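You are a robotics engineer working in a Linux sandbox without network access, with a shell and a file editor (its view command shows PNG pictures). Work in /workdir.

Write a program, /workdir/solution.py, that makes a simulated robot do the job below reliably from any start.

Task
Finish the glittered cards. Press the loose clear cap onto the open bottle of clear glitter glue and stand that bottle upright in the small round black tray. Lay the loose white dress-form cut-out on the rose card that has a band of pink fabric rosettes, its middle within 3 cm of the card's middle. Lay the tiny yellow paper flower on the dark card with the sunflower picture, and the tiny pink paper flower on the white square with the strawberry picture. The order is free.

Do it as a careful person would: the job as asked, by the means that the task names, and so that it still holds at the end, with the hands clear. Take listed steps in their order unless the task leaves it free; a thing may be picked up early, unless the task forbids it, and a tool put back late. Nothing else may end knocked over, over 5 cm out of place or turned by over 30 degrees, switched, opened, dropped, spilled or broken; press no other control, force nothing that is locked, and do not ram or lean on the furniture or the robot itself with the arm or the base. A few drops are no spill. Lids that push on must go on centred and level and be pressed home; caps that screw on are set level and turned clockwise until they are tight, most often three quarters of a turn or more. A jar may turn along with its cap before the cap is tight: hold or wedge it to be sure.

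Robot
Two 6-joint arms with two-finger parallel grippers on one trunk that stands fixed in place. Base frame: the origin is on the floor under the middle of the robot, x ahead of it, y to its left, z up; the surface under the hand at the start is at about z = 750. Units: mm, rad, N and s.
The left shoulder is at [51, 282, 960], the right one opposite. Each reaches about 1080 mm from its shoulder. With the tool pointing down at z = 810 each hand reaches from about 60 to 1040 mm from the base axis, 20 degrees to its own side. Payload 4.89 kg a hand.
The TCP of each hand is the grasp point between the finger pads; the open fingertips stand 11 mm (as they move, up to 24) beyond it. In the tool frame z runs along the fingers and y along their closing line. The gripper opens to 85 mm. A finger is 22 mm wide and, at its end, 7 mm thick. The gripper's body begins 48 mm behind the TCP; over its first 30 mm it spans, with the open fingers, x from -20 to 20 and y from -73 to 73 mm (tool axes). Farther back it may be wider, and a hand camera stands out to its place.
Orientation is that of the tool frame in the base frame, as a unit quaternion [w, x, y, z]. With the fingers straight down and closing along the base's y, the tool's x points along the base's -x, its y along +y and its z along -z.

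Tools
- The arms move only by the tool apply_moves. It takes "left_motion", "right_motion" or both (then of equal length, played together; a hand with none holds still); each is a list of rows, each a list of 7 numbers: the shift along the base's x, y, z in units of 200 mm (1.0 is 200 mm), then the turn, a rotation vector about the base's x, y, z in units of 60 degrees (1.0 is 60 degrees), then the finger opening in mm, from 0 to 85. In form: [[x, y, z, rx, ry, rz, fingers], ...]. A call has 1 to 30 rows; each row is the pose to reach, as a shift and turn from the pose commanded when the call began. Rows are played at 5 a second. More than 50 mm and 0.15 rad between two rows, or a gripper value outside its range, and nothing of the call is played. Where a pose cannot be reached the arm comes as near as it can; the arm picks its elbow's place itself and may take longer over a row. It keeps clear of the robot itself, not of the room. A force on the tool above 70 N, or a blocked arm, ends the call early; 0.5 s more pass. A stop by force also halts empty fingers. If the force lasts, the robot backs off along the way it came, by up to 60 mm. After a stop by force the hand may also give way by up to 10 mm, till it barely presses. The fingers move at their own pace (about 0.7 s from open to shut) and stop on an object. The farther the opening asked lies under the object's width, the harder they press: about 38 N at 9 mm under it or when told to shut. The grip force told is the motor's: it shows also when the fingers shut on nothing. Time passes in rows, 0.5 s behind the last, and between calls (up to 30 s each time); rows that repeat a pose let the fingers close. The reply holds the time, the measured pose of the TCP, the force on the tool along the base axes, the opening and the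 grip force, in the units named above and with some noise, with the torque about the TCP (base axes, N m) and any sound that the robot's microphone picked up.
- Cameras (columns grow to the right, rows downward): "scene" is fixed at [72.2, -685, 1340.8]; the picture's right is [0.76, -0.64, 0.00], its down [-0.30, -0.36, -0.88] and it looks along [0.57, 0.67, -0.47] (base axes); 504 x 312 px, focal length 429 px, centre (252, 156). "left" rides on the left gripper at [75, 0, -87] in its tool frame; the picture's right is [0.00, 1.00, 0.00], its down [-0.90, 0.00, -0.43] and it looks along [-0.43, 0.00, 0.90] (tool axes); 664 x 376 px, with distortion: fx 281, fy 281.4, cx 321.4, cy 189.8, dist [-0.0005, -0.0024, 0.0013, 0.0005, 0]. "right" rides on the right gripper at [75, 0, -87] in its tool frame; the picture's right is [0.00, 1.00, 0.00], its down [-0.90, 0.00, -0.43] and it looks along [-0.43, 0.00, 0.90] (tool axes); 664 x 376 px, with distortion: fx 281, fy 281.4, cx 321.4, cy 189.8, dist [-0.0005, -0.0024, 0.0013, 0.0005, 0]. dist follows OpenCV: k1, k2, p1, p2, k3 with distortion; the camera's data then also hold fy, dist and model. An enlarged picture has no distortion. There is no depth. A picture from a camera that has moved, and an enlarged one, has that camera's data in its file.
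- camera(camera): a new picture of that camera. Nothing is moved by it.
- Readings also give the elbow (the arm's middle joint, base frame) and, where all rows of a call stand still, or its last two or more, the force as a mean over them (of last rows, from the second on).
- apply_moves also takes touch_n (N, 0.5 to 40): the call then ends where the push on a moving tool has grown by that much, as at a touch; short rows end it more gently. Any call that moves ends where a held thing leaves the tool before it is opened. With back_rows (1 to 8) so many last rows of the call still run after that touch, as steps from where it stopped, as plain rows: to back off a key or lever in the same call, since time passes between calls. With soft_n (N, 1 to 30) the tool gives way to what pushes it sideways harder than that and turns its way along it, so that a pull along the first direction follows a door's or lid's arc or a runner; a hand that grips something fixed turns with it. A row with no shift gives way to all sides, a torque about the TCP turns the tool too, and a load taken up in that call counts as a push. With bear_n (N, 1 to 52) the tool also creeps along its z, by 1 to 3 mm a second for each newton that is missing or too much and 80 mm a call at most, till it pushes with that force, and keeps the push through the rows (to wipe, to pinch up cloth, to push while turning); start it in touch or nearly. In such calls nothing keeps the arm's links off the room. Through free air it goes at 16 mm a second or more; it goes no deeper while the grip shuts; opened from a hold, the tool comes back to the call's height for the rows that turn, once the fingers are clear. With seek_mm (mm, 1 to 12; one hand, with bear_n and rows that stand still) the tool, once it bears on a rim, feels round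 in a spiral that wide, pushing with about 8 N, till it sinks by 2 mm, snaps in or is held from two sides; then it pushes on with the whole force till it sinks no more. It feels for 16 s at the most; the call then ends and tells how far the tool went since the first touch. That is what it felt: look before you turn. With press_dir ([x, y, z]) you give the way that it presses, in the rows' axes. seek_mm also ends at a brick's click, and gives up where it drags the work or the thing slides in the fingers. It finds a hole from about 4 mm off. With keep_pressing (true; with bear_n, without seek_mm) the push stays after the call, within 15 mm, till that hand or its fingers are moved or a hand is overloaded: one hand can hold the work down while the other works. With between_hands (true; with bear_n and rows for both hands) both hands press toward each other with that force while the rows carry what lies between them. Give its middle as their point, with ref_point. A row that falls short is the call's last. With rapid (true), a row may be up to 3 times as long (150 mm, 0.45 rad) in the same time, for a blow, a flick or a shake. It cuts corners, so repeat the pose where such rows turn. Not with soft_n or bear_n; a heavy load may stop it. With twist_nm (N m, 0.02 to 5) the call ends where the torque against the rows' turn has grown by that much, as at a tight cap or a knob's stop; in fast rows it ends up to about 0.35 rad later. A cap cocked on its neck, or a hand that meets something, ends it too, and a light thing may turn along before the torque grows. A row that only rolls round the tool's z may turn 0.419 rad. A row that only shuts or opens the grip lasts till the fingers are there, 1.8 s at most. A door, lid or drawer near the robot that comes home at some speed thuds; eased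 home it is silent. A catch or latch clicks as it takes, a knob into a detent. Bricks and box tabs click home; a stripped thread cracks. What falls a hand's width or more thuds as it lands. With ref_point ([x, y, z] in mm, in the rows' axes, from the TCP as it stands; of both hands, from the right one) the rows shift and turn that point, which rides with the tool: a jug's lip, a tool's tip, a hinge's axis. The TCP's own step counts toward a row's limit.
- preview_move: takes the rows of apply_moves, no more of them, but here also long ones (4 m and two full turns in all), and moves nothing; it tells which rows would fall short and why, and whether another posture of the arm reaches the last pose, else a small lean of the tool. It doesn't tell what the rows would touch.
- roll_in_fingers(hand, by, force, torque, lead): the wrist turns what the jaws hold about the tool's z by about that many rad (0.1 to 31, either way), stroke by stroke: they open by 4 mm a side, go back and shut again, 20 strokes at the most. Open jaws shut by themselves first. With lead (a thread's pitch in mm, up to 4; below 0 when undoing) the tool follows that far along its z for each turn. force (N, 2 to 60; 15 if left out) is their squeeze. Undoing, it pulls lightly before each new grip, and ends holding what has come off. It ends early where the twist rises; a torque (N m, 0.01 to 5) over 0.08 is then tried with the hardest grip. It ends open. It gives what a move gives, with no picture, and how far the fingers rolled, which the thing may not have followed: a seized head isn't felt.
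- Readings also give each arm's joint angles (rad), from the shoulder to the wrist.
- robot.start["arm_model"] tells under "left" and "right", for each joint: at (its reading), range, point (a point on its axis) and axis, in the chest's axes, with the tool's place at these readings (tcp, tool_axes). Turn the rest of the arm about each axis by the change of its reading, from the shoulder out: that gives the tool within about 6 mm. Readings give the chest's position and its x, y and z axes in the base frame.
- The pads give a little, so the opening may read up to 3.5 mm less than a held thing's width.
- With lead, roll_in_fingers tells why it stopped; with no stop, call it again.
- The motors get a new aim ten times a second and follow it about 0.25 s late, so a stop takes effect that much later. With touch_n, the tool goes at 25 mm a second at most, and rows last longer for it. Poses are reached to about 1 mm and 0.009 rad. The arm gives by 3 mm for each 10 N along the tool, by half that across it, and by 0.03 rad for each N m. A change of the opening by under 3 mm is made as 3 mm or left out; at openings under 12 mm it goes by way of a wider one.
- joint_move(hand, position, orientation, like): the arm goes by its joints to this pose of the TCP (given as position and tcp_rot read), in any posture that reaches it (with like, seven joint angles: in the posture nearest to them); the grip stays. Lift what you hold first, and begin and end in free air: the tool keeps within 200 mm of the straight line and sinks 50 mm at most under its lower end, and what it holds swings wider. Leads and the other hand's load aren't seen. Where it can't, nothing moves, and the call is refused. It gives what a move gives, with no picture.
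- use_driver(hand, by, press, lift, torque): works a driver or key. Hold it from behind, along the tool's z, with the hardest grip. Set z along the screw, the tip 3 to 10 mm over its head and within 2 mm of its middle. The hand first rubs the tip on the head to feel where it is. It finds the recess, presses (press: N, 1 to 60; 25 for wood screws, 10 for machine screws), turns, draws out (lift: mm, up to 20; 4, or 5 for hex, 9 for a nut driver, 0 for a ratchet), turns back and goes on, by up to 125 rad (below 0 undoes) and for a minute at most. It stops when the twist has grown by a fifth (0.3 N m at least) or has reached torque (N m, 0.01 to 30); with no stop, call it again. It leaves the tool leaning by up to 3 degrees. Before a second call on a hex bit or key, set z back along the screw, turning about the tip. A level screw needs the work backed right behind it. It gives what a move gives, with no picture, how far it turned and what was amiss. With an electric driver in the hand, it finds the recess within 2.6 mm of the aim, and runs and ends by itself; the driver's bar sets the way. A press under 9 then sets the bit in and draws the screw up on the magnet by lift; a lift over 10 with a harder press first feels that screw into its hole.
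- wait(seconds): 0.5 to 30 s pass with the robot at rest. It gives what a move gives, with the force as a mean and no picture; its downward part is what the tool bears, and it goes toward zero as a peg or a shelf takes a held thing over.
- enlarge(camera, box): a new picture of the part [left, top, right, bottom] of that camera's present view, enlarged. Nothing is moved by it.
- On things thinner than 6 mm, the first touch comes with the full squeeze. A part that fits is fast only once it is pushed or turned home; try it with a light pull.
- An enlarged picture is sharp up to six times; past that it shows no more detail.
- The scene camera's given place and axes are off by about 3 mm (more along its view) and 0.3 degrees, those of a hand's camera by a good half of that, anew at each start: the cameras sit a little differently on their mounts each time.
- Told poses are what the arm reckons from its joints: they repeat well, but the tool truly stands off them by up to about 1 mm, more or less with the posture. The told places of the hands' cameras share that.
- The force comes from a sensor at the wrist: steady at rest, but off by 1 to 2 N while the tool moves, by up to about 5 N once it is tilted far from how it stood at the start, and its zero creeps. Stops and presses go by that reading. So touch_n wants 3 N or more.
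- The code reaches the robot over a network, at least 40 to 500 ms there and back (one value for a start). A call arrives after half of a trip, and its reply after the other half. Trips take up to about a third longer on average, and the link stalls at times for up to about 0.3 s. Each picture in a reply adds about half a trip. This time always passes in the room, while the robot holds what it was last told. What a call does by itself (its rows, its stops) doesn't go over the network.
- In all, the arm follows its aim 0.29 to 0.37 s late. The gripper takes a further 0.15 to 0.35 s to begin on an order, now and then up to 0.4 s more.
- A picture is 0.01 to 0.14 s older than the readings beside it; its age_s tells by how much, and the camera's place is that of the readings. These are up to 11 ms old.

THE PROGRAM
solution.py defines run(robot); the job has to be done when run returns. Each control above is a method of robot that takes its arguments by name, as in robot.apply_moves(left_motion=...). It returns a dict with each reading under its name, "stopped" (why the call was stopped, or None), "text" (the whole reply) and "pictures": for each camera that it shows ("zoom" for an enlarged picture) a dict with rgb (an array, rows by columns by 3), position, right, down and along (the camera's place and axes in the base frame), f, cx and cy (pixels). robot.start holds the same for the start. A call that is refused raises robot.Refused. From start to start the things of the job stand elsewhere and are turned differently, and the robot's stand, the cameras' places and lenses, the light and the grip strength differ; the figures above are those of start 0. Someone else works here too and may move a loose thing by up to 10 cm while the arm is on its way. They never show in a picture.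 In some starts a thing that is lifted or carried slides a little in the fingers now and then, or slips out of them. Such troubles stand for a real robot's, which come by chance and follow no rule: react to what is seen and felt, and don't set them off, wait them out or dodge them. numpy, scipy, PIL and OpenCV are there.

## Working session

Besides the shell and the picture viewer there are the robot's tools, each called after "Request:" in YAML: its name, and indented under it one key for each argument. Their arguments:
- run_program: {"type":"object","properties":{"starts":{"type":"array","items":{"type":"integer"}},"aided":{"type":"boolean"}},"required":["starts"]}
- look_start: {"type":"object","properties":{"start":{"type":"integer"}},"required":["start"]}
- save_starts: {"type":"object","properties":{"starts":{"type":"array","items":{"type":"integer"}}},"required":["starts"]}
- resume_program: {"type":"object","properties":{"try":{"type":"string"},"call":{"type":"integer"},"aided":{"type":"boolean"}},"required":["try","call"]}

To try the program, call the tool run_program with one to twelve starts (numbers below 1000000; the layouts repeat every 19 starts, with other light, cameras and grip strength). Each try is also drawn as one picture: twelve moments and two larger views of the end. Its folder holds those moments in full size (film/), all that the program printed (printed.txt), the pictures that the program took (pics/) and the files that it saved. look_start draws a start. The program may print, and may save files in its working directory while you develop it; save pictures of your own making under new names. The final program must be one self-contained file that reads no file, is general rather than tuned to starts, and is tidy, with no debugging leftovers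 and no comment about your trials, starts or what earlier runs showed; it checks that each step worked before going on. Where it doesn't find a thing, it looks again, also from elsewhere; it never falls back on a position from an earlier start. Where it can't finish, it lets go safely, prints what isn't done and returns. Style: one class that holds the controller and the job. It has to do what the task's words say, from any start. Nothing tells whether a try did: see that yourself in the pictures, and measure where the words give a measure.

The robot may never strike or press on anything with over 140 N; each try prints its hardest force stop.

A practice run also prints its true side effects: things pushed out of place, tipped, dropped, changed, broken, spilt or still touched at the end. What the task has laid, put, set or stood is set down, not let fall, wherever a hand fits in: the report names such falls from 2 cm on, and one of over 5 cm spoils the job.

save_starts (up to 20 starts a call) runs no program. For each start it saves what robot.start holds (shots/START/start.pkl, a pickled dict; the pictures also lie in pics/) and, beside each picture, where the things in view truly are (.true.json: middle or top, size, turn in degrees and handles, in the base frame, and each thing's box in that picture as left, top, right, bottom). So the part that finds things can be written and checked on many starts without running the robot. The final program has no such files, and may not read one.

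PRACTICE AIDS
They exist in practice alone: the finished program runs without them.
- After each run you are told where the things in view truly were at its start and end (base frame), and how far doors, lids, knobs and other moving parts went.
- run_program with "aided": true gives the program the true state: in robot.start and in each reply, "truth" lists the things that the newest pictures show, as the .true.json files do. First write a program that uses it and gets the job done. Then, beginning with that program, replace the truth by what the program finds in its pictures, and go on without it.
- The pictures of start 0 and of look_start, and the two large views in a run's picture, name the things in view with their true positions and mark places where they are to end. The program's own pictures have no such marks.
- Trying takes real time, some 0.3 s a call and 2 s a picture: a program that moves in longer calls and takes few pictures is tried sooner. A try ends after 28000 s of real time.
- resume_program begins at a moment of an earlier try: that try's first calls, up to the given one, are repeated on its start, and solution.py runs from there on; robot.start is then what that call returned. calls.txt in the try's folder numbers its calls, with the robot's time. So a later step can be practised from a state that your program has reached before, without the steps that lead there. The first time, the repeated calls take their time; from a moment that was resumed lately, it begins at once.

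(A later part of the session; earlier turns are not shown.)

```bash
cd /workdir; ls; wc -l main.py; sed -n 1,330p main.py
```

```text
__pycache__
base.txt
debug.txt
dev.py
ev1.py
ev2.py
ev3.py
ev4.py
ev5.py
ev6.py
exp1.txt
key.sh
lg.sh
main.py
main_v1.txt
mk.sh
mont.py
part1.py
pics
probe.py
rp.py
runs
shots
show.sh
slips.py
solution.py
start0
tab.py
vis.py
vw.py
834 main.py
"""Finish the glittered cards: cap the glue, stand it in the tray, and lay three trimmings on their cards.

Lengths are in mm and places in the base frame. Angles are in degrees unless they feed a sine.
"""
import cv2
import numpy as np
from scipy.spatial.transform import Rotation


def box(u0, u1, v0, v1):
    return np.array([[u0, v0], [u1, v0], [u1, v1], [u0, v1]], float)


def oval(u, v, ru, rv=None, corners=24):
    turn = (np.arange(corners) + 0.5) * 2 * np.pi / corners
    return np.stack([u + ru * np.cos(turn), v + (rv or ru) * np.sin(turn)], 1)


def mirrored(half):
    return np.vstack([half, np.array(half)[::-1] * [1, -1]])


def turned(points, angle):
    cos, sin = np.cos(np.radians(angle)), np.sin(np.radians(angle))
    return np.asarray(points, float) @ [[cos, sin], [-sin, cos]]


def wrapped(angle, period=360):
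    return (angle + period / 2) % period - period / 2


DESK_Z = 750.0
DESK_COLOUR = (70, 54, 43)

# Shapes in a thing's own frame: outlines as (along, across), round things as (height, radius).
PETALS = oval(0, 0, 1, corners=30) * (9.2 + 1.1 * np.cos((np.arange(30) + 0.5) * np.pi / 3))[:, None]
DRESS = mirrored([(-42, 10.6), (-38, 4), (-30, 2.7), (-20, 2.7), (-18.5, 13.5), (-13, 14.7), (-4, 13.3), (4, 9.8),
                  (10, 8.2), (14, 9), (20, 12), (25, 13.3), (30, 13), (31.5, 4.2), (36, 2.4), (42, 2.4)])
BOTTLE = [(0, 11.5), (1.5, 12.6), (44, 12.6), (50, 10), (63.5, 10), (65, 9), (65, 4.5), (68, 4.4), (82, 1.2)]
CAP = [(0, 7.1), (2, 6.9), (9, 6.7), (12, 5.8), (15.5, 3), (19, 2.9), (21, 1.9)]

# How each thing looks: flat patches, or a profile with a colour for the lower and the upper half. z is the height of
# its middle over the desk, turn the angle after which it looks the same, grain and fine the cell sizes for searching
# and measuring, and size the width of a close look. far and close are the scores that count as seen, from afar and in
# a close look. hue makes its first colour stand out on any ground. limits bound its log brightness against the ground
# (contrast), the detail inside it (rough), how far its brighter parts stray from its hue (stain), and the share of
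# ground that has its hue (blend).
FLOWER_LOOK = dict(patches=[PETALS], hue=1, z=3, turn=72, grain=1.2, fine=0.6, size=70, far=0.65, close=0.58,
                   limits=dict(blend=(0, 0.3)))
BOTTLE_LOOK = dict(profile=BOTTLE, colours=[(150, 150, 142), (170, 168, 166)], size=130, far=0.6, close=0.66,
                   limits=dict(contrast=(0.6, 3), stain=(0, 0.1)))
CAP_LOOK = dict(profile=CAP, colours=[(96, 87, 81)] * 2, size=65, far=0.55,
                limits=dict(contrast=(0.3, 0.9), rough=(0, 0.12), blend=(0, 0.28)))
LOOKS = {
    'pink flower': dict(FLOWER_LOOK, colours=[(184, 140, 146)]),
    'yellow flower': dict(FLOWER_LOOK, colours=[(172, 155, 108)]),
    'dress form': dict(patches=[DRESS], colours=[(196, 187, 181)], hue=0.5, z=3, turn=360, grain=2, fine=0.8,
                       size=130, far=0.78, close=0.63, limits=dict(rough=(0, 0.04), stain=(0, 0.09))),
    'rose card': dict(patches=[box(-72, -37, -57, 57), box(-37, 70, -54, 54), oval(-7, -24, 26),
                               [(15, -54), (70, -54), (70, -2), (45, -14), (25, -30)]],
                      colours=[(223, 182, 185), (203, 193, 193), (214, 177, 173), (133, 130, 132)], hue=0.5, z=10,
                      turn=360, grain=3.5, fine=2, size=200, far=0.5, close=0.4, limits=dict(rough=(0.1, 0.5))),
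    'sunflower card': dict(patches=[box(-52, 52, -56, 56), box(-30, 46, -50, 1), box(-17, 46, 4, 51)],
                           colours=[(60, 57, 53), (173, 174, 165), (103, 105, 75)], z=2, turn=360, grain=3, fine=1.2,
                           size=170, far=0.5, close=0.45, limits=dict(contrast=(-0.3, 0.8))),
    'strawberry square': dict(patches=[box(-37.5, 37.5, -39, 39), box(-34.5, 34.5, -36, 36), box(-31, 31, -32.5, 32.5),
                                       oval(10, 6, 11, 16), oval(-8, 6, 7, 17)],
                              colours=[(195, 184, 182), (60, 59, 63), (195, 184, 180), (131, 130, 94), (150, 67, 62)],
                              z=1, turn=360, grain=2.5, fine=1, size=130, far=0.3, close=0.23, limits={}),
    'tray': dict(patches=[oval(0, 0, 47, corners=8), oval(0, 0, 41, corners=8)], colours=[(20, 19, 20), (32, 30, 31)],
                 z=12, turn=45, grain=2, fine=1.2, size=140, far=0.42, close=0.38, limits=dict(rough=(0, 0.15))),
    'bottle': dict(BOTTLE_LOOK, z=41, turn=0, grain=1.5, fine=0.3),
    'lying bottle': dict(BOTTLE_LOOK, z=12.6, turn=360, grain=2, fine=0.6),
    'cap': dict(CAP_LOOK, z=10.5, turn=0, grain=1, fine=0.25, close=0.44),
    'lying cap': dict(CAP_LOOK, z=7, turn=360, grain=1.2, fine=0.3, close=0.6),
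}

# How each thing is gripped: the jaws' opening and closing, the widths that count as a hold, the fingertips' height
# over the ground, and how far along the thing from its middle.
FLOWER_GRIP = dict(opening=36, closing=10, width=(15, 24), tips=1, along=0)
GRIPS = {
    'pink flower': FLOWER_GRIP,
    'yellow flower': FLOWER_GRIP,
    'dress form': dict(opening=45, closing=16, width=(18, 31), tips=1, along=10),
    'bottle': dict(opening=50, closing=14, width=(22, 28), tips=22, along=0),
    'lying bottle': dict(opening=50, closing=14, width=(22, 28), tips=4, along=-12),
    'cap': dict(opening=30, closing=3, width=(10.5, 16), tips=3, along=0),
    'lying cap': dict(opening=30, closing=3, width=(10.5, 16), tips=1, along=-5),
}

# Where each thing goes: its base, the spot in the base's own frame, and how far from the base's middle it may end.
GOALS = {
    'cap': dict(base='bottle'),
    'bottle': dict(base='tray', spot=(0, 0), within=25),
    'dress form': dict(base='rose card', spot=(8, -13), within=26),
    'yellow flower': dict(base='sunflower card', spot=(0, 0), within=30),
    'pink flower': dict(base='strawberry square', spot=(0, 0), within=22),
}
# The radius of each base and the height of its surface over the desk.
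BASES = {'tray': (42, 7), 'rose card': (70, 11), 'sunflower card': (56, 2), 'strawberry square': (40, 1)}

SIDES = {'left': 1, 'right': -1}
REACH = 905          # of a hand that points down, from its arm's first axis
CRUISE_Z = 875       # the fingertips pass over bottles, the wrist under a desk lamp
SURVEY_Z = 1020
FINGER = 24          # the fingertips beyond the TCP, with the jaws at most half open
CARRY_HEIGHT = 35    # of a load over the desk
RUN_ON = 55          # how far a carrying hand goes on after it has lost its load
NOZZLE = 82          # the open bottle's height
CAP_SEAT = 65        # the height of the seated cap's mouth over the bottle's foot
NEAREST_X = 235      # things are sought from here on, clear of the robot's own stand
TRIES = 4            # of a look or a part of a step
STEP_TRIES = 10


class CardFinisher:
    """Finds things with the hand cameras, moves them with guarded motions, and checks each result.

    A step that goes wrong raises RuntimeError; the hands are then cleared and the step begins again with a new look.
    """

    def __init__(self, robot):
        self.robot = robot
        self.readings = robot.start
        self.aim = {hand: np.zeros(2) for hand in SIDES}
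        self.opening = {hand: 85 for hand in SIDES}
        self.load = {hand: None for hand in SIDES}
        self.bias = {}
        self.mount = {}
        for hand in SIDES:
            position, rotation = self.pose(hand)
            picture = robot.start['pictures'][hand]
            axes = {key: rotation.inv().apply(picture[key]) for key in ('right', 'down', 'along')}
            self.mount[hand] = dict(picture, position=rotation.inv().apply(picture['position'] - position), **axes)
        self.places = {}
        self.doubted = []
        self.lost = set()
        self.cap_may_be_on = False
        self.snapped = False
        self.done = set()

    # ---------------------------------------------------------------- motion

    def pose(self, hand):
        w, x, y, z = self.readings[f'{hand}_tcp_rot']
        return np.array(self.readings[f'{hand}_position']), Rotation.from_quat([x, y, z, w])

    @staticmethod
    def attitude(yaw, pitch):
        """The tool's rotation: fingers down, tilted back by pitch, then turned about the vertical by yaw."""
        return Rotation.from_euler('yz', [180 + pitch, yaw], degrees=True)

    def arm_axis(self, hand):
        return np.add(self.robot.start['arm_model'][hand]['point'][0], self.robot.start['chest position'])[:2]

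    def spare_reach(self, hand, *points):
        return min(REACH - np.linalg.norm(point - self.arm_axis(hand)) for point in points)

    def play(self, hand, rows, **options):
        """Play rows of (shift, rotation vector). True if a touch that was asked for ended them."""
        motion = [[*map(float, shift / 200), *map(float, np.degrees(turn) / 60), self.opening[hand]]
                  for shift, turn in rows]
        start = self.pose(hand)[0][:2]
        self.readings = self.robot.apply_moves(**{f'{hand}_motion': motion}, **options)
        self.snapped |= 'snap' in self.readings['text']
        stopped = self.readings['stopped'] or ''
        if self.load[hand] and ('left the tool' in stopped or self.readings[f'{hand}_grasp_force'] < 3):
            name, self.load[hand] = self.load[hand]['name'], None
            way = self.pose(hand)[0][:2] - start
            self.places[name] = dict(self.places[name], xy=start + way * (1 - RUN_ON / max(RUN_ON, np.hypot(*way))))
            raise RuntimeError(f'the {name} slipped out of the fingers')
        if stopped and not ('touch_n' in options and 'as was asked' in stopped):
            raise RuntimeError(f'the {hand} hand was stopped: {stopped}')
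        return bool(stopped)

    def move(self, hand, position, yaw=None, pitch=0, speed=200, **options):
        """Move the TCP in a straight line. True if a touch ended the move."""
        aim = self.aim[hand] if yaw is None else np.array([yaw, pitch], float)
        while True:
            start, rotation = self.pose(hand)
            shift, swing = position - start, aim - self.aim[hand]
            count = int(max(np.linalg.norm(shift) * 5 / speed, np.linalg.norm(swing) / 5.5)) + 1
            shares = np.arange(1, min(count, 30) + 1) / count
            aims = self.aim[hand] + np.outer(shares, swing)
            rows = [(shift * share, (self.attitude(*angles) * rotation.inv()).as_rotvec())
                    for share, angles in zip(shares, aims)]
            try:
                if self.play(hand, rows, **options):
                    return True
            finally:
                fingers, _, tool_z = self.pose(hand)[1].as_matrix().T[[1, 0, 2]]
                reached = np.degrees(np.arctan2(-fingers[0], fingers[1]))
                self.aim[hand] = np.array([reached, np.degrees(np.arcsin(-tool_z[:2] @ turned((1, 0), reached)))])
            if np.linalg.norm(start + rows[-1][0] - self.pose(hand)[0]) > 12 or abs(self.aim[hand] - aims[-1]).max() > 5:
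                raise RuntimeError(f'the {hand} hand cannot reach {np.round(position)}')
            self.aim[hand] = aims[-1]
            if count <= 30:
                return False

    def move_z(self, hand, z, **options):
        return self.move(hand, np.array([*self.pose(hand)[0][:2], z]), **options)

    def stay(self, hand, rows, **options):
        self.play(hand, [(np.zeros(3), np.zeros(3))] * rows, **options)

    def set_jaws(self, hand, opening):
        self.opening[hand] = opening
        self.stay(hand, 3)

    def feel_down(self, hand, xy, z, beyond=12):
        """Go down until something is touched, slowly from shortly over z on. The TCP's height there, or None."""
        for goal, speed in ((z + 8, 24), (z - beyond, 7)):
            if goal < self.pose(hand)[0][2] and self.move(hand, np.array([*xy, goal]), speed=speed, touch_n=3):
                return self.pose(hand)[0][2]
        return None

    def park(self, hand):
        spot = np.array([280, 620 * SIDES[hand], 980])
        position = self.pose(hand)[0]
        if np.linalg.norm(spot - position) < 20:
            return
        if position[2] < CRUISE_Z - 5:
            self.move_z(hand, CRUISE_Z)
        if position[2] < CRUISE_Z + 20:
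            self.move(hand, np.array([430, position[1], CRUISE_Z]), yaw=0)
        self.move(hand, spot, yaw=0)

    def cruise(self, hand, xy, yaw):
        """Bring a hand over xy, or as near as it reaches, with the other hand out of its way."""
        self.park('left' if hand == 'right' else 'right')
        position = self.pose(hand)[0]
        if position[2] > CRUISE_Z + 20:
            self.move(hand, np.array([400, np.clip(position[1], -300, 300), CRUISE_Z]), yaw=0)
        elif position[2] < CRUISE_Z - 5:
            self.move_z(hand, CRUISE_Z, speed=100)
        out = xy - self.arm_axis(hand)
        xy = self.arm_axis(hand) + out * min(1, REACH / np.linalg.norm(out))
        self.move(hand, np.array([*xy, CRUISE_Z]), yaw, speed=120 if self.load[hand] else 200)

    # ---------------------------------------------------------------- pictures

    @staticmethod
    def project(picture, points):
        """Pixels of points in space. The lenses' distortion is under a pixel where things are measured."""
        rays = np.asarray(points, float) - picture['position']
        depth = np.maximum(rays @ picture['along'], 1e-3)
        return np.stack([picture['cx'] + picture['f'] * (rays @ picture['right']) / depth,
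                         picture['cy'] + picture.get('fy', picture['f']) * (rays @ picture['down']) / depth], -1)

    def top_view(self, picture, corner, shape, z, step):
        """The picture mapped onto a level grid, and which cells it shows past the fingers and their load."""
        x, y = np.mgrid[:shape[0], :shape[1]] * step
        points = np.stack([x + corner[0], y + corner[1], np.full(shape, z)], -1)
        pixels = self.project(picture, points).astype(np.float32)
        rgb = picture['rgb'].astype(np.float32)
        shrink = step * picture['f'] / np.linalg.norm(points[shape[0] // 2, shape[1] // 2] - picture['position'])
        if shrink > 1.2:
            rgb = cv2.GaussianBlur(rgb, (0, 0), 0.4 * shrink)
        view = cv2.remap(rgb, pixels, None, cv2.INTER_LINEAR, borderMode=cv2.BORDER_REPLICATE)
        side = np.abs(pixels[..., 0] - picture['cx']) / picture['f']
        down = (pixels[..., 1] - picture['cy']) / picture['f']
        gap, load = picture['gap'], picture['load']
        outer = 0.0048 * gap + np.interp(down, [0.07, 0.12, 0.28, 0.31, 0.66], [0.06, 0.12, 0.17, 0.3, 0.85])
        hidden = (down > 0.06 + 0.0006 * gap) & (side < outer) & (side > (-1 if load else 0.0039 * gap))
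        if load in ('bottle', 'dress form'):
            hidden |= (side < 0.13) & (down > -0.2)
        return view, ((pixels >= 0) & (pixels < rgb.shape[1::-1])).all(-1) & ~hidden

    def behind_bottle(self, eye, points):
        """Which points on the desk the standing bottle covers, as seen from eye."""
        bottle = self.places.get('bottle')
        if not bottle or bottle['form'] != 'bottle':
            return np.zeros(points.shape[:-1], bool)
        lean = (bottle['xy'] - eye[:2]) * NOZZLE / max(eye[2] - DESK_Z - NOZZLE, 50)
        share = np.clip((points - bottle['xy']) @ lean / (lean @ lean), 0, 1)
        return np.linalg.norm(points - bottle['xy'] - share[..., None] * lean, axis=-1) < 22

    @staticmethod
    def tint(rgb):
        """Red and blue against green, which brightness leaves alone."""
        rgb = np.log(np.asarray(rgb, np.float32) + 10)
        return rgb[..., ::2] - rgb[..., 1:2]

    def edges(self, rgb, look, blur):
        """Directions in which the picture gets brighter or nearer to the thing's hue; faint slopes count less."""
        rgb = cv2.GaussianBlur(rgb, (0, 0), blur / 2)
        light = np.log(rgb.mean(-1) + 10)
        if 'hue' in look:
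            light += look['hue'] * np.exp(-((self.tint(rgb) - self.tint(look['colours'][0])) ** 2).sum(-1) / 0.02)
        light = cv2.GaussianBlur(light, (0, 0), blur)
        slope = np.stack([cv2.Sobel(light, cv2.CV_32F, 0, 1), cv2.Sobel(light, cv2.CV_32F, 1, 0)], -1) / 8
        return slope / np.sqrt((slope ** 2).sum(-1, keepdims=True) + 0.04 ** 2)

    @staticmethod
    def outline(look, angle, eye):
        """The polygons, each with its colour's index, that a thing covers in a top view taken from eye."""
        if 'patches' in look:
            return [(turned(shape, angle), index) for index, shape in enumerate(look['patches'])]
        axes = Rotation.from_euler('yz', [90, angle], degrees=True) if look['turn'] else Rotation.identity()
        middle = look['profile'][-1][0] / 2
        rings = np.array([axes.apply(np.insert(oval(0, 0, radius), 2, height - middle, 1))
                          for height, radius in look['profile']])
        flat = eye[:2] + (rings[..., :2] - eye[:2]) * (eye[2] / (eye[2] - rings[..., 2:]))
        return [(cv2.convexHull(np.vstack(flat[index:index + 2]).astype(np.float32))[:, 0], int(height > middle))
                for index, (height, _) in enumerate(look['profile'][:-1])]

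    def template(self, look, angle, eye, step):
        """The thing's expected edges, and the number of the colour that each cell has (0: the ground)."""
        shapes = self.outline(look, angle, eye)
        half = int(max(np.abs(shape).max() for shape, _ in shapes) / step) + 4
        size = 2 * half + 1
        labels = np.zeros((3 * size, 3 * size), np.uint8)
        for shape, index in shapes:
            cv2.fillPoly(labels, [np.rint((shape[:, ::-1] / step + half) * 3 + 1).astype(np.int32)], index + 1)
        paint = np.float32([DESK_COLOUR] + look['colours'])[labels]
        edges = self.edges(cv2.resize(paint, (size, size), interpolation=cv2.INTER_AREA), look, 0.5)
        edges *= (edges ** 2).sum(-1, keepdims=True)
        return edges / np.linalg.norm(edges, axis=-1).sum(), labels[1::3, 1::3]

    def likeness(self, look, patch, seen, labels):
        """How well the colours in and round a matched outline suit the thing, from 0 to 1."""
        inside = (labels > 0).astype(np.uint8)
        depth = cv2.distanceTransform(inside, cv2.DIST_L2, 3)
        core = (depth > 0.35 * depth.max()) & seen
        rim = (cv2.dilate(inside, np.ones((7, 7))) > cv2.dilate(inside, np.ones((3, 3)))) & seen
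        if not core.any() or not rim.any():
            return 0.0
        parts = [((labels == index + 1) & seen, colour) for index, colour in enumerate(look['colours'])]
        miss = sum(max(0, np.linalg.norm(self.tint(patch[part].mean(0)) - self.tint(colour)) - 0.04) ** 2
                   for part, colour in parts if part.sum() > 8)
```

```bash
cd /workdir; sed -n 330,640p main.py
```

```text
                   for part, colour in parts if part.sum() > 8)
        light, tint = np.log(patch.mean(-1) + 10), self.tint(patch)
        bright = core & (light >= np.median(light[core]))
        cells = np.insert(np.argwhere(core), 2, 1, axis=1)
        shading = cells @ np.linalg.lstsq(cells, light[core], rcond=None)[0]
        values = dict(contrast=light[core].mean() - np.median(light[rim]),
                      rough=np.percentile(abs(light[core] - shading), 68),
                      stain=np.percentile(np.linalg.norm(tint[bright] - self.tint(look['colours'][0]), axis=-1), 85),
                      blend=(np.linalg.norm(tint[rim] - tint[core].mean(0), axis=-1) < 0.1).mean())
        miss += sum(max(0, low - values[key], values[key] - high) ** 2 for key, (low, high) in look['limits'].items())
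        return np.exp(-miss / 0.03)

    def match(self, picture, form, xy, reach, step, angles, lift):
        """Places within reach of xy where the picture fits a form, the best first."""
        look = LOOKS[form]
        z = DESK_Z + look['z'] + lift
        cells = np.rint(2 * np.broadcast_to(reach, 2) / step).astype(int) + 1
        low = xy - (cells // 2) * step
        pad = int(0.75 * look['size'] / step)
        view, seen = self.top_view(picture, low - pad * step, tuple(cells + 2 * pad), z, step)
        if 'patches' in look:
            seen &= ~self.behind_bottle(picture['position'], low + step * (np.dstack(np.indices(seen.shape)) - pad))
        edges = self.edges(view, look, 1.0) * seen[..., None]
        tile = cells.max() if 'patches' in look else int(1100 / look['z'])
        found = []
        for first in np.array(list(np.ndindex(*-(-cells // tile)))) * tile:
            count = np.minimum(tile, cells - first)
            eye = picture['position'] - [*(low + (first + count // 2) * step), z]
            if 'profile' in look and np.hypot(*eye[:2]) > 1.5 * eye[2]:
                continue
            for angle in angles:
                model, labels = self.template(look, angle, eye, step)
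                size = len(model)
                a, b = first + pad - size // 2
                if min(a, b) < 0:
                    continue
                fits = cv2.matchTemplate(edges[a:a + count[0] + size - 1, b:b + count[1] + size - 1], model,
                                         cv2.TM_CCORR)
                peaks = np.argwhere((fits > 0.2) & (fits >= cv2.dilate(fits, np.ones((9, 9)))))
                for p, q in sorted(peaks, key=lambda peak: -fits[tuple(peak)])[:max(5, 40 // len(angles))]:
                    window = np.s_[a + p:a + p + size, b + q:b + q + size]
                    shown = max(0.6, np.linalg.norm(model, axis=-1)[seen[window]].sum())
                    score = fits[p, q] / shown * self.likeness(look, view[window], seen[window], labels)
                    found.append(dict(form=form, xy=low + (first + (p, q)) * step, angle=angle, score=score))
        distinct = []
        for one in sorted(found, key=lambda one: -one['score']):
            if all(np.linalg.norm(one['xy'] - other['xy']) > 15 for other in distinct):
                distinct.append(one)
        return distinct

    def search(self, picture, form, xy, reach, lift=0.0):
        look = LOOKS[form]
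        stride = {0: 1, 45: 11.25, 72: 18, 360: 7.5 if look['size'] > 100 else 20}[look['turn']]
        return self.match(picture, form, xy, reach, look['grain'], np.arange(0, look['turn'] or 1, stride), lift)

    def refine(self, picture, rough, lift=0.0):
        look = LOOKS[rough['form']]
        for step, reach, spread in ((look['grain'] * 0.6, 5, 3), (look['fine'], 2, 1)):
            angles = rough['angle'] + (spread * np.arange(-3, 4) if look['turn'] else np.zeros(1))
            found = self.match(picture, rough['form'], rough['xy'], reach, step, angles, lift)
            rough = found[0] if found else dict(rough, score=0.0)
        return rough

    # ---------------------------------------------------------------- finding things

    def look(self, hand, point=None, size=None):
        """A picture from a hand's camera: all of its view, or about size mm round a point."""
        position, rotation = self.pose(hand)
        if point is None:
            picture = self.robot.camera(camera=hand)['pictures'][hand]
        else:
            camera = dict(self.mount[hand], position=position + rotation.apply(self.mount[hand]['position']),
                          **{key: rotation.apply(self.mount[hand][key]) for key in ('right', 'down', 'along')})
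            frame = np.array(camera['rgb'].shape[1::-1])
            share = np.clip(size * camera['f'] / ((point - camera['position']) @ camera['along']) / frame[1], 1 / 6, 0.9)
            corner = np.clip(self.project(camera, point) - share * frame / 2, 0, (1 - share) * frame)
            window = [int(value) for value in (*corner, *(corner + share * frame))]
            picture = self.robot.enlarge(camera=hand, box=window)['pictures']['zoom']
        return dict(picture, gap=self.readings[f'{hand}_finger_gap'], load=self.load[hand] and self.load[hand]['name'])

    def ground(self, name, xy):
        """The height over the desk of what a thing at xy rests on."""
        heights = [height for base, (radius, height) in BASES.items() if name not in BASES and base in self.places
                   and np.linalg.norm(xy - self.places[base]['xy']) < radius]
        return max(heights, default=0)

    def is_card_trimming(self, found):
        """Whether a match is only part of the rose card, which has pink blossoms and a dress form of its own."""
        if 'rose card' not in self.places or found['form'] not in ('dress form', 'pink flower', 'yellow flower'):
            return False
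        card = self.places['rose card']
        along, across = turned(found['xy'] - card['xy'], -card['angle'])
        if found['form'] == 'dress form':
            return np.hypot(along - 4, across - 24) < 14 and abs(wrapped(found['angle'] - card['angle'], 180)) < 15
        return abs(along) < 75 and abs(across) < 60 and found['score'] < 0.85

    def candidates(self, picture, name, xy, reach, most, lift=0.0):
        """The best few matches of each form that a thing can have; a bottle that is to get its cap has to stand."""
        found = []
        for form in [name] if picture['load'] == 'cap' else sorted({name, f'lying {name}'} & set(LOOKS)):
            found += [one for one in self.search(picture, form, xy, reach, lift)
                      if one['xy'][0] > NEAREST_X and not self.is_card_trimming(one)][:most]
        return sorted(found, key=lambda one: -one['score'])

    def credit(self, name, found):
        """A match's score, less where a close look has failed before, and none far from where the thing was lost."""
        misses = [place for other, place in self.doubted if other == name]
        measured = [place for place in misses if 'measured' in place]
        if measured and np.linalg.norm(found['xy'] - measured[-1]['xy']) > 350:
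            return 0.0
        return found['score'] * 0.8 ** sum(np.linalg.norm(found['xy'] - place['xy']) < 25 for place in misses)

    def survey(self, name):
        """Look over the desk from several sides until a thing is found, and note whatever else is missing."""
        for hand in SIDES:
            self.park(hand)
        for near, far, aside in ((340, 560, 0), (420, 540, 90), (290, 510, -90)):
            best = {}
            for x, pitch, ahead in ((near, 0, 150), (far, -20, 270)):
                for hand, side in SIDES.items():
                    self.opening[hand] = 85
                    self.move(hand, np.array([x, aside + 230 * side, SURVEY_Z]), 0, pitch)
                    picture = self.look(hand)
                    middle = picture['position'][:2] + (ahead, 0)
                    for thing in {*GOALS, *BASES} - set(self.places) - self.done:
                        for one in self.candidates(picture, thing, middle, (240, 400), most=10):
                            credit = self.credit(thing, one)
                            if credit > max(LOOKS[one['form']]['far'], best.get(thing, (0,))[0]):
                                best[thing] = credit, one
            self.places.update({thing: one for thing, (_, one) in best.items()})
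            if name in self.places:
                return
        self.lost.add(name)
        raise RuntimeError(f'the {name} was not found')

    def place_of(self, name):
        if name not in self.places:
            self.survey(name)
        return self.places[name]['xy']

    def measure(self, hand, name, xy):
        """A close look for a thing that is expected at about xy."""
        lift = self.ground(name, xy)
        picture = self.look(hand, np.array([*xy, DESK_Z + lift + LOOKS[name]['z']]), LOOKS[name]['size'])
        found = [self.refine(picture, rough, lift) for rough in self.candidates(picture, name, xy, 22, 2, lift)]
        best = max(found, key=lambda one: one['score'], default=None)
        if best is None or best['score'] < LOOKS[best['form']]['close']:
            return None
        return dict(best, xy=best['xy'] - turned(self.bias.get(hand, (0, 0)), self.aim[hand][0]), measured=True)

    def hover(self, hand, name, xy, yaw, aside):
        """Measure a thing from close over it, following it if it lies a little way off xy."""
        for _ in range(TRIES):
            self.cruise(hand, xy + turned((20, aside), yaw), yaw)
            found = self.measure(hand, name, xy)
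            if not found or np.linalg.norm(found['xy'] - xy) < 10:
                return found
            xy = found['xy']
        return None

    def guesses(self, hand, name):
        """Where a thing may be, each with a side to look from, since glare hides it from some: first where it was
        last seen, then whatever resembles it from a step back."""
        xy = self.places[name]['xy']
        yield xy, 0
        for back, aside in ((50, 0), (90, 55), (90, -55)):
            self.cruise(hand, np.array([max(xy[0] - back, 280), xy[1] + aside]), 0)
            for one in self.candidates(self.look(hand), name, xy, 150, most=2)[:3]:
                if one['score'] > 0.7 * LOOKS[name]['far']:
                    yield one['xy'], aside
            if aside:
                yield xy, aside

    def inspect(self, hand, name, yaw=0):
        """Measure a thing closely; if it has been moved, look round for it."""
        for xy, aside in self.guesses(hand, name):
            found = self.hover(hand, name, xy, yaw, aside)
            if found:
                self.places[name] = found
                return found
        self.doubted.append((name, self.places.pop(name)))
        raise RuntimeError(f'the {name} is not where it was seen')

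    def calibrate(self, hand, name):
        """Measure a thing with the hand turned two ways; the difference tells how the camera sits off its place."""
        for _ in range(TRIES):
            if hand in self.bias:
                return
            first, second = (self.inspect(hand, name, yaw)['xy'] for yaw in (-50, 50))
            bias = np.linalg.solve((turned(np.eye(2), -50) - turned(np.eye(2), 50)).T, first - second)
            if np.linalg.norm(bias) < 7:
                self.bias[hand] = bias

    def free_spot(self, hand, name):
        """Bare desk near a thing that both hands reach, with room for a tilted hand beside the standing bottle."""
        xy = self.places[name]['xy']
        self.cruise(hand, np.array([450, np.clip(xy[1], -120, 120)]), 0)
        self.move_z(hand, SURVEY_Z)
        step, corner = 4, np.array([300, -340])
        view, seen = self.top_view(self.look(hand), corner, (90, 171), DESK_Z, step)
        points = corner + step * np.stack(np.mgrid[:90, :171], -1)
        distance = np.linalg.norm(points - xy, axis=-1)
        plain = np.linalg.norm(self.edges(view, {}, 1.0), axis=-1) < 0.8
        brown = np.linalg.norm(self.tint(cv2.GaussianBlur(view, (0, 0), 1)) - self.tint(DESK_COLOUR), axis=-1) < 0.2
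        bare = seen & plain & brown | (distance < 0.45 * LOOKS[name]['size'])
        room = step * cv2.distanceTransform(bare.astype(np.uint8), cv2.DIST_L2, 5)
        cost = distance + 20 * np.maximum(0, 60 - room)
        cost += 1000 * ((abs(points[..., 0] - 470) > 90) | (abs(points[..., 1]) > 260))
        if name != 'bottle' and 'bottle' in self.places:
            cost += 20 * np.maximum(0, 120 - abs(points[..., 1] - self.places['bottle']['xy'][1]))
        return points[np.unravel_index(cost.argmin(), cost.shape)].astype(float)

    # ---------------------------------------------------------------- handling things

    def jaw_yaw(self, name):
        """The yaw for gripping a thing: across a long one, else where the jaws keep clear of its neighbours."""
        found = self.places[name]
        if LOOKS[found['form']]['turn'] == 360:
            return wrapped(found['angle']) if abs(wrapped(found['angle'])) < 105 else wrapped(found['angle'], 180)

        def room(yaw):
            gaps = [30]
            for other in set(GRIPS) & set(self.places) - {name}:
                ahead, aside = abs(turned(self.places[other]['xy'] - found['xy'], -yaw))
                half = (30, 85) if other == 'bottle' else (20, 40)
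                gaps.append(max(ahead - half[0], aside - half[1]))
            return min(gaps) - abs(yaw) / 100

        return max(range(-90, 91, 15), key=room)

    def close_on(self, hand, form):
        """Shut the jaws and note what they hold. False if that is not as wide as the thing."""
        self.set_jaws(hand, GRIPS[form]['closing'])
        low, high = GRIPS[form]['width']
        if not low <= self.readings[f'{hand}_finger_gap'] <= high or self.readings[f'{hand}_grasp_force'] < 5:
            return False
        position = self.pose(hand)[0]
        self.load[hand] = dict(name=form.replace('lying ', ''), origin=position[:2], offset=np.zeros(2),
                               hang=position[2] - DESK_Z - self.ground(form, position[:2]))
        return True

    def pick(self, hand, name, upright=True):
        """Grip a thing from above, after a fresh look at it."""
        self.opening[hand] = 85
        found = self.inspect(hand, name, np.clip(self.jaw_yaw(name), -90, 90))
        if upright and found['form'] != name:
            raise RuntimeError(f'the {name} has fallen over')
        grip = GRIPS[found['form']]
        xy = found['xy'] + turned((grip['along'], 0), found['angle'])
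        if self.spare_reach(hand, xy) < 0:
            raise RuntimeError(f'the {name} is out of reach for the {hand} hand')
        self.opening[hand] = grip['opening']
        self.cruise(hand, xy, self.jaw_yaw(name))
        floor = DESK_Z + self.ground(name, xy) + FINGER
        if found['form'] == 'bottle':
            if self.move(hand, np.array([*xy, floor + grip['tips']]), speed=24, touch_n=4):
                raise RuntimeError('the fingers met something on their way round the bottle')
        else:
            touch = self.feel_down(hand, xy, floor)
            if touch is None or touch > floor + 20:
                raise RuntimeError(f'the fingers did not get down beside the {name}')
            self.move(hand, np.array([*xy, touch + grip['tips']]))
        if not self.close_on(hand, found['form']):
            raise RuntimeError(f'the jaws missed the {name}')
        self.load[hand]['offset'] = turned(found['xy'] - xy, -self.aim[hand][0])
        return found

    def detour(self, start, goal):
        """A point to take the bottle by, so that it passes over other things as little as it can."""
        turns = (start + goal) / 2 + 25 * (np.indices((13, 13)).reshape(2, -1).T - 6)
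        ways = np.concatenate([np.linspace(start, turns, 30), np.linspace(turns, goal, 30)])
        cost = np.linalg.norm(np.diff(ways, axis=0), axis=-1).sum(0) + 0.01 * np.linalg.norm(turns - goal, axis=-1)
        for other in set(self.places) - {'bottle', 'tray'}:
            nearest = np.linalg.norm(ways - self.places[other]['xy'], axis=-1).min(0)
            cost += 3 * np.maximum(0, 0.55 * LOOKS[other]['size'] - nearest)
        return turns[cost.argmin()]

    def carry(self, hand, xy, yaw):
        """Take the load to xy, low over the desk unless the standing bottle is near the way."""
        load, start = self.load[hand], self.pose(hand)[0]
        way = [xy - turned(load['offset'], yaw)]
        z = max(DESK_Z + load['hang'] + CARRY_HEIGHT, start[2])
        if load['name'] == 'bottle':
            if np.linalg.norm(way[0] - start[:2]) > 200:
                way.insert(0, self.detour(start[:2], way[0]))
        elif 'bottle' in self.places:
            if np.linalg.norm(np.linspace(start[:2], way[0], 50) - self.places['bottle']['xy'], axis=1).min() < 100:
                z = CRUISE_Z
        if z > start[2] + 1:
            self.move_z(hand, z, speed=50)
        for point in way:
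            self.move(hand, np.array([*point, z]), yaw, speed=100)

    def release(self, hand, opening):
        self.load[hand] = None
        self.set_jaws(hand, opening)

    def set_down(self, hand):
        """Lower the load until it rests, let go and rise."""
        load, xy = self.load[hand], self.pose(hand)[0][:2]
        if self.feel_down(hand, xy, DESK_Z + self.ground(load['name'], xy) + load['hang'], beyond=20) is None:
            raise RuntimeError(f"the {load['name']} found nothing to rest on")
        self.release(hand, self.readings[f'{hand}_finger_gap'] + 12)
        self.move_z(hand, self.pose(hand)[0][2] + 20, speed=40)
        self.move_z(hand, CRUISE_Z, speed=100)

    def shift(self, hand, name, xy, angle=None):
        """Move a thing to a spot on the desk, turned as near to angle as the wrist allows."""
        found = self.pick(hand, name, upright=False)
        turn = 0 if angle is None else wrapped(angle - found['angle'])
        turn = np.clip(self.aim[hand][0] + turn, -90, 90) - self.aim[hand][0]
```

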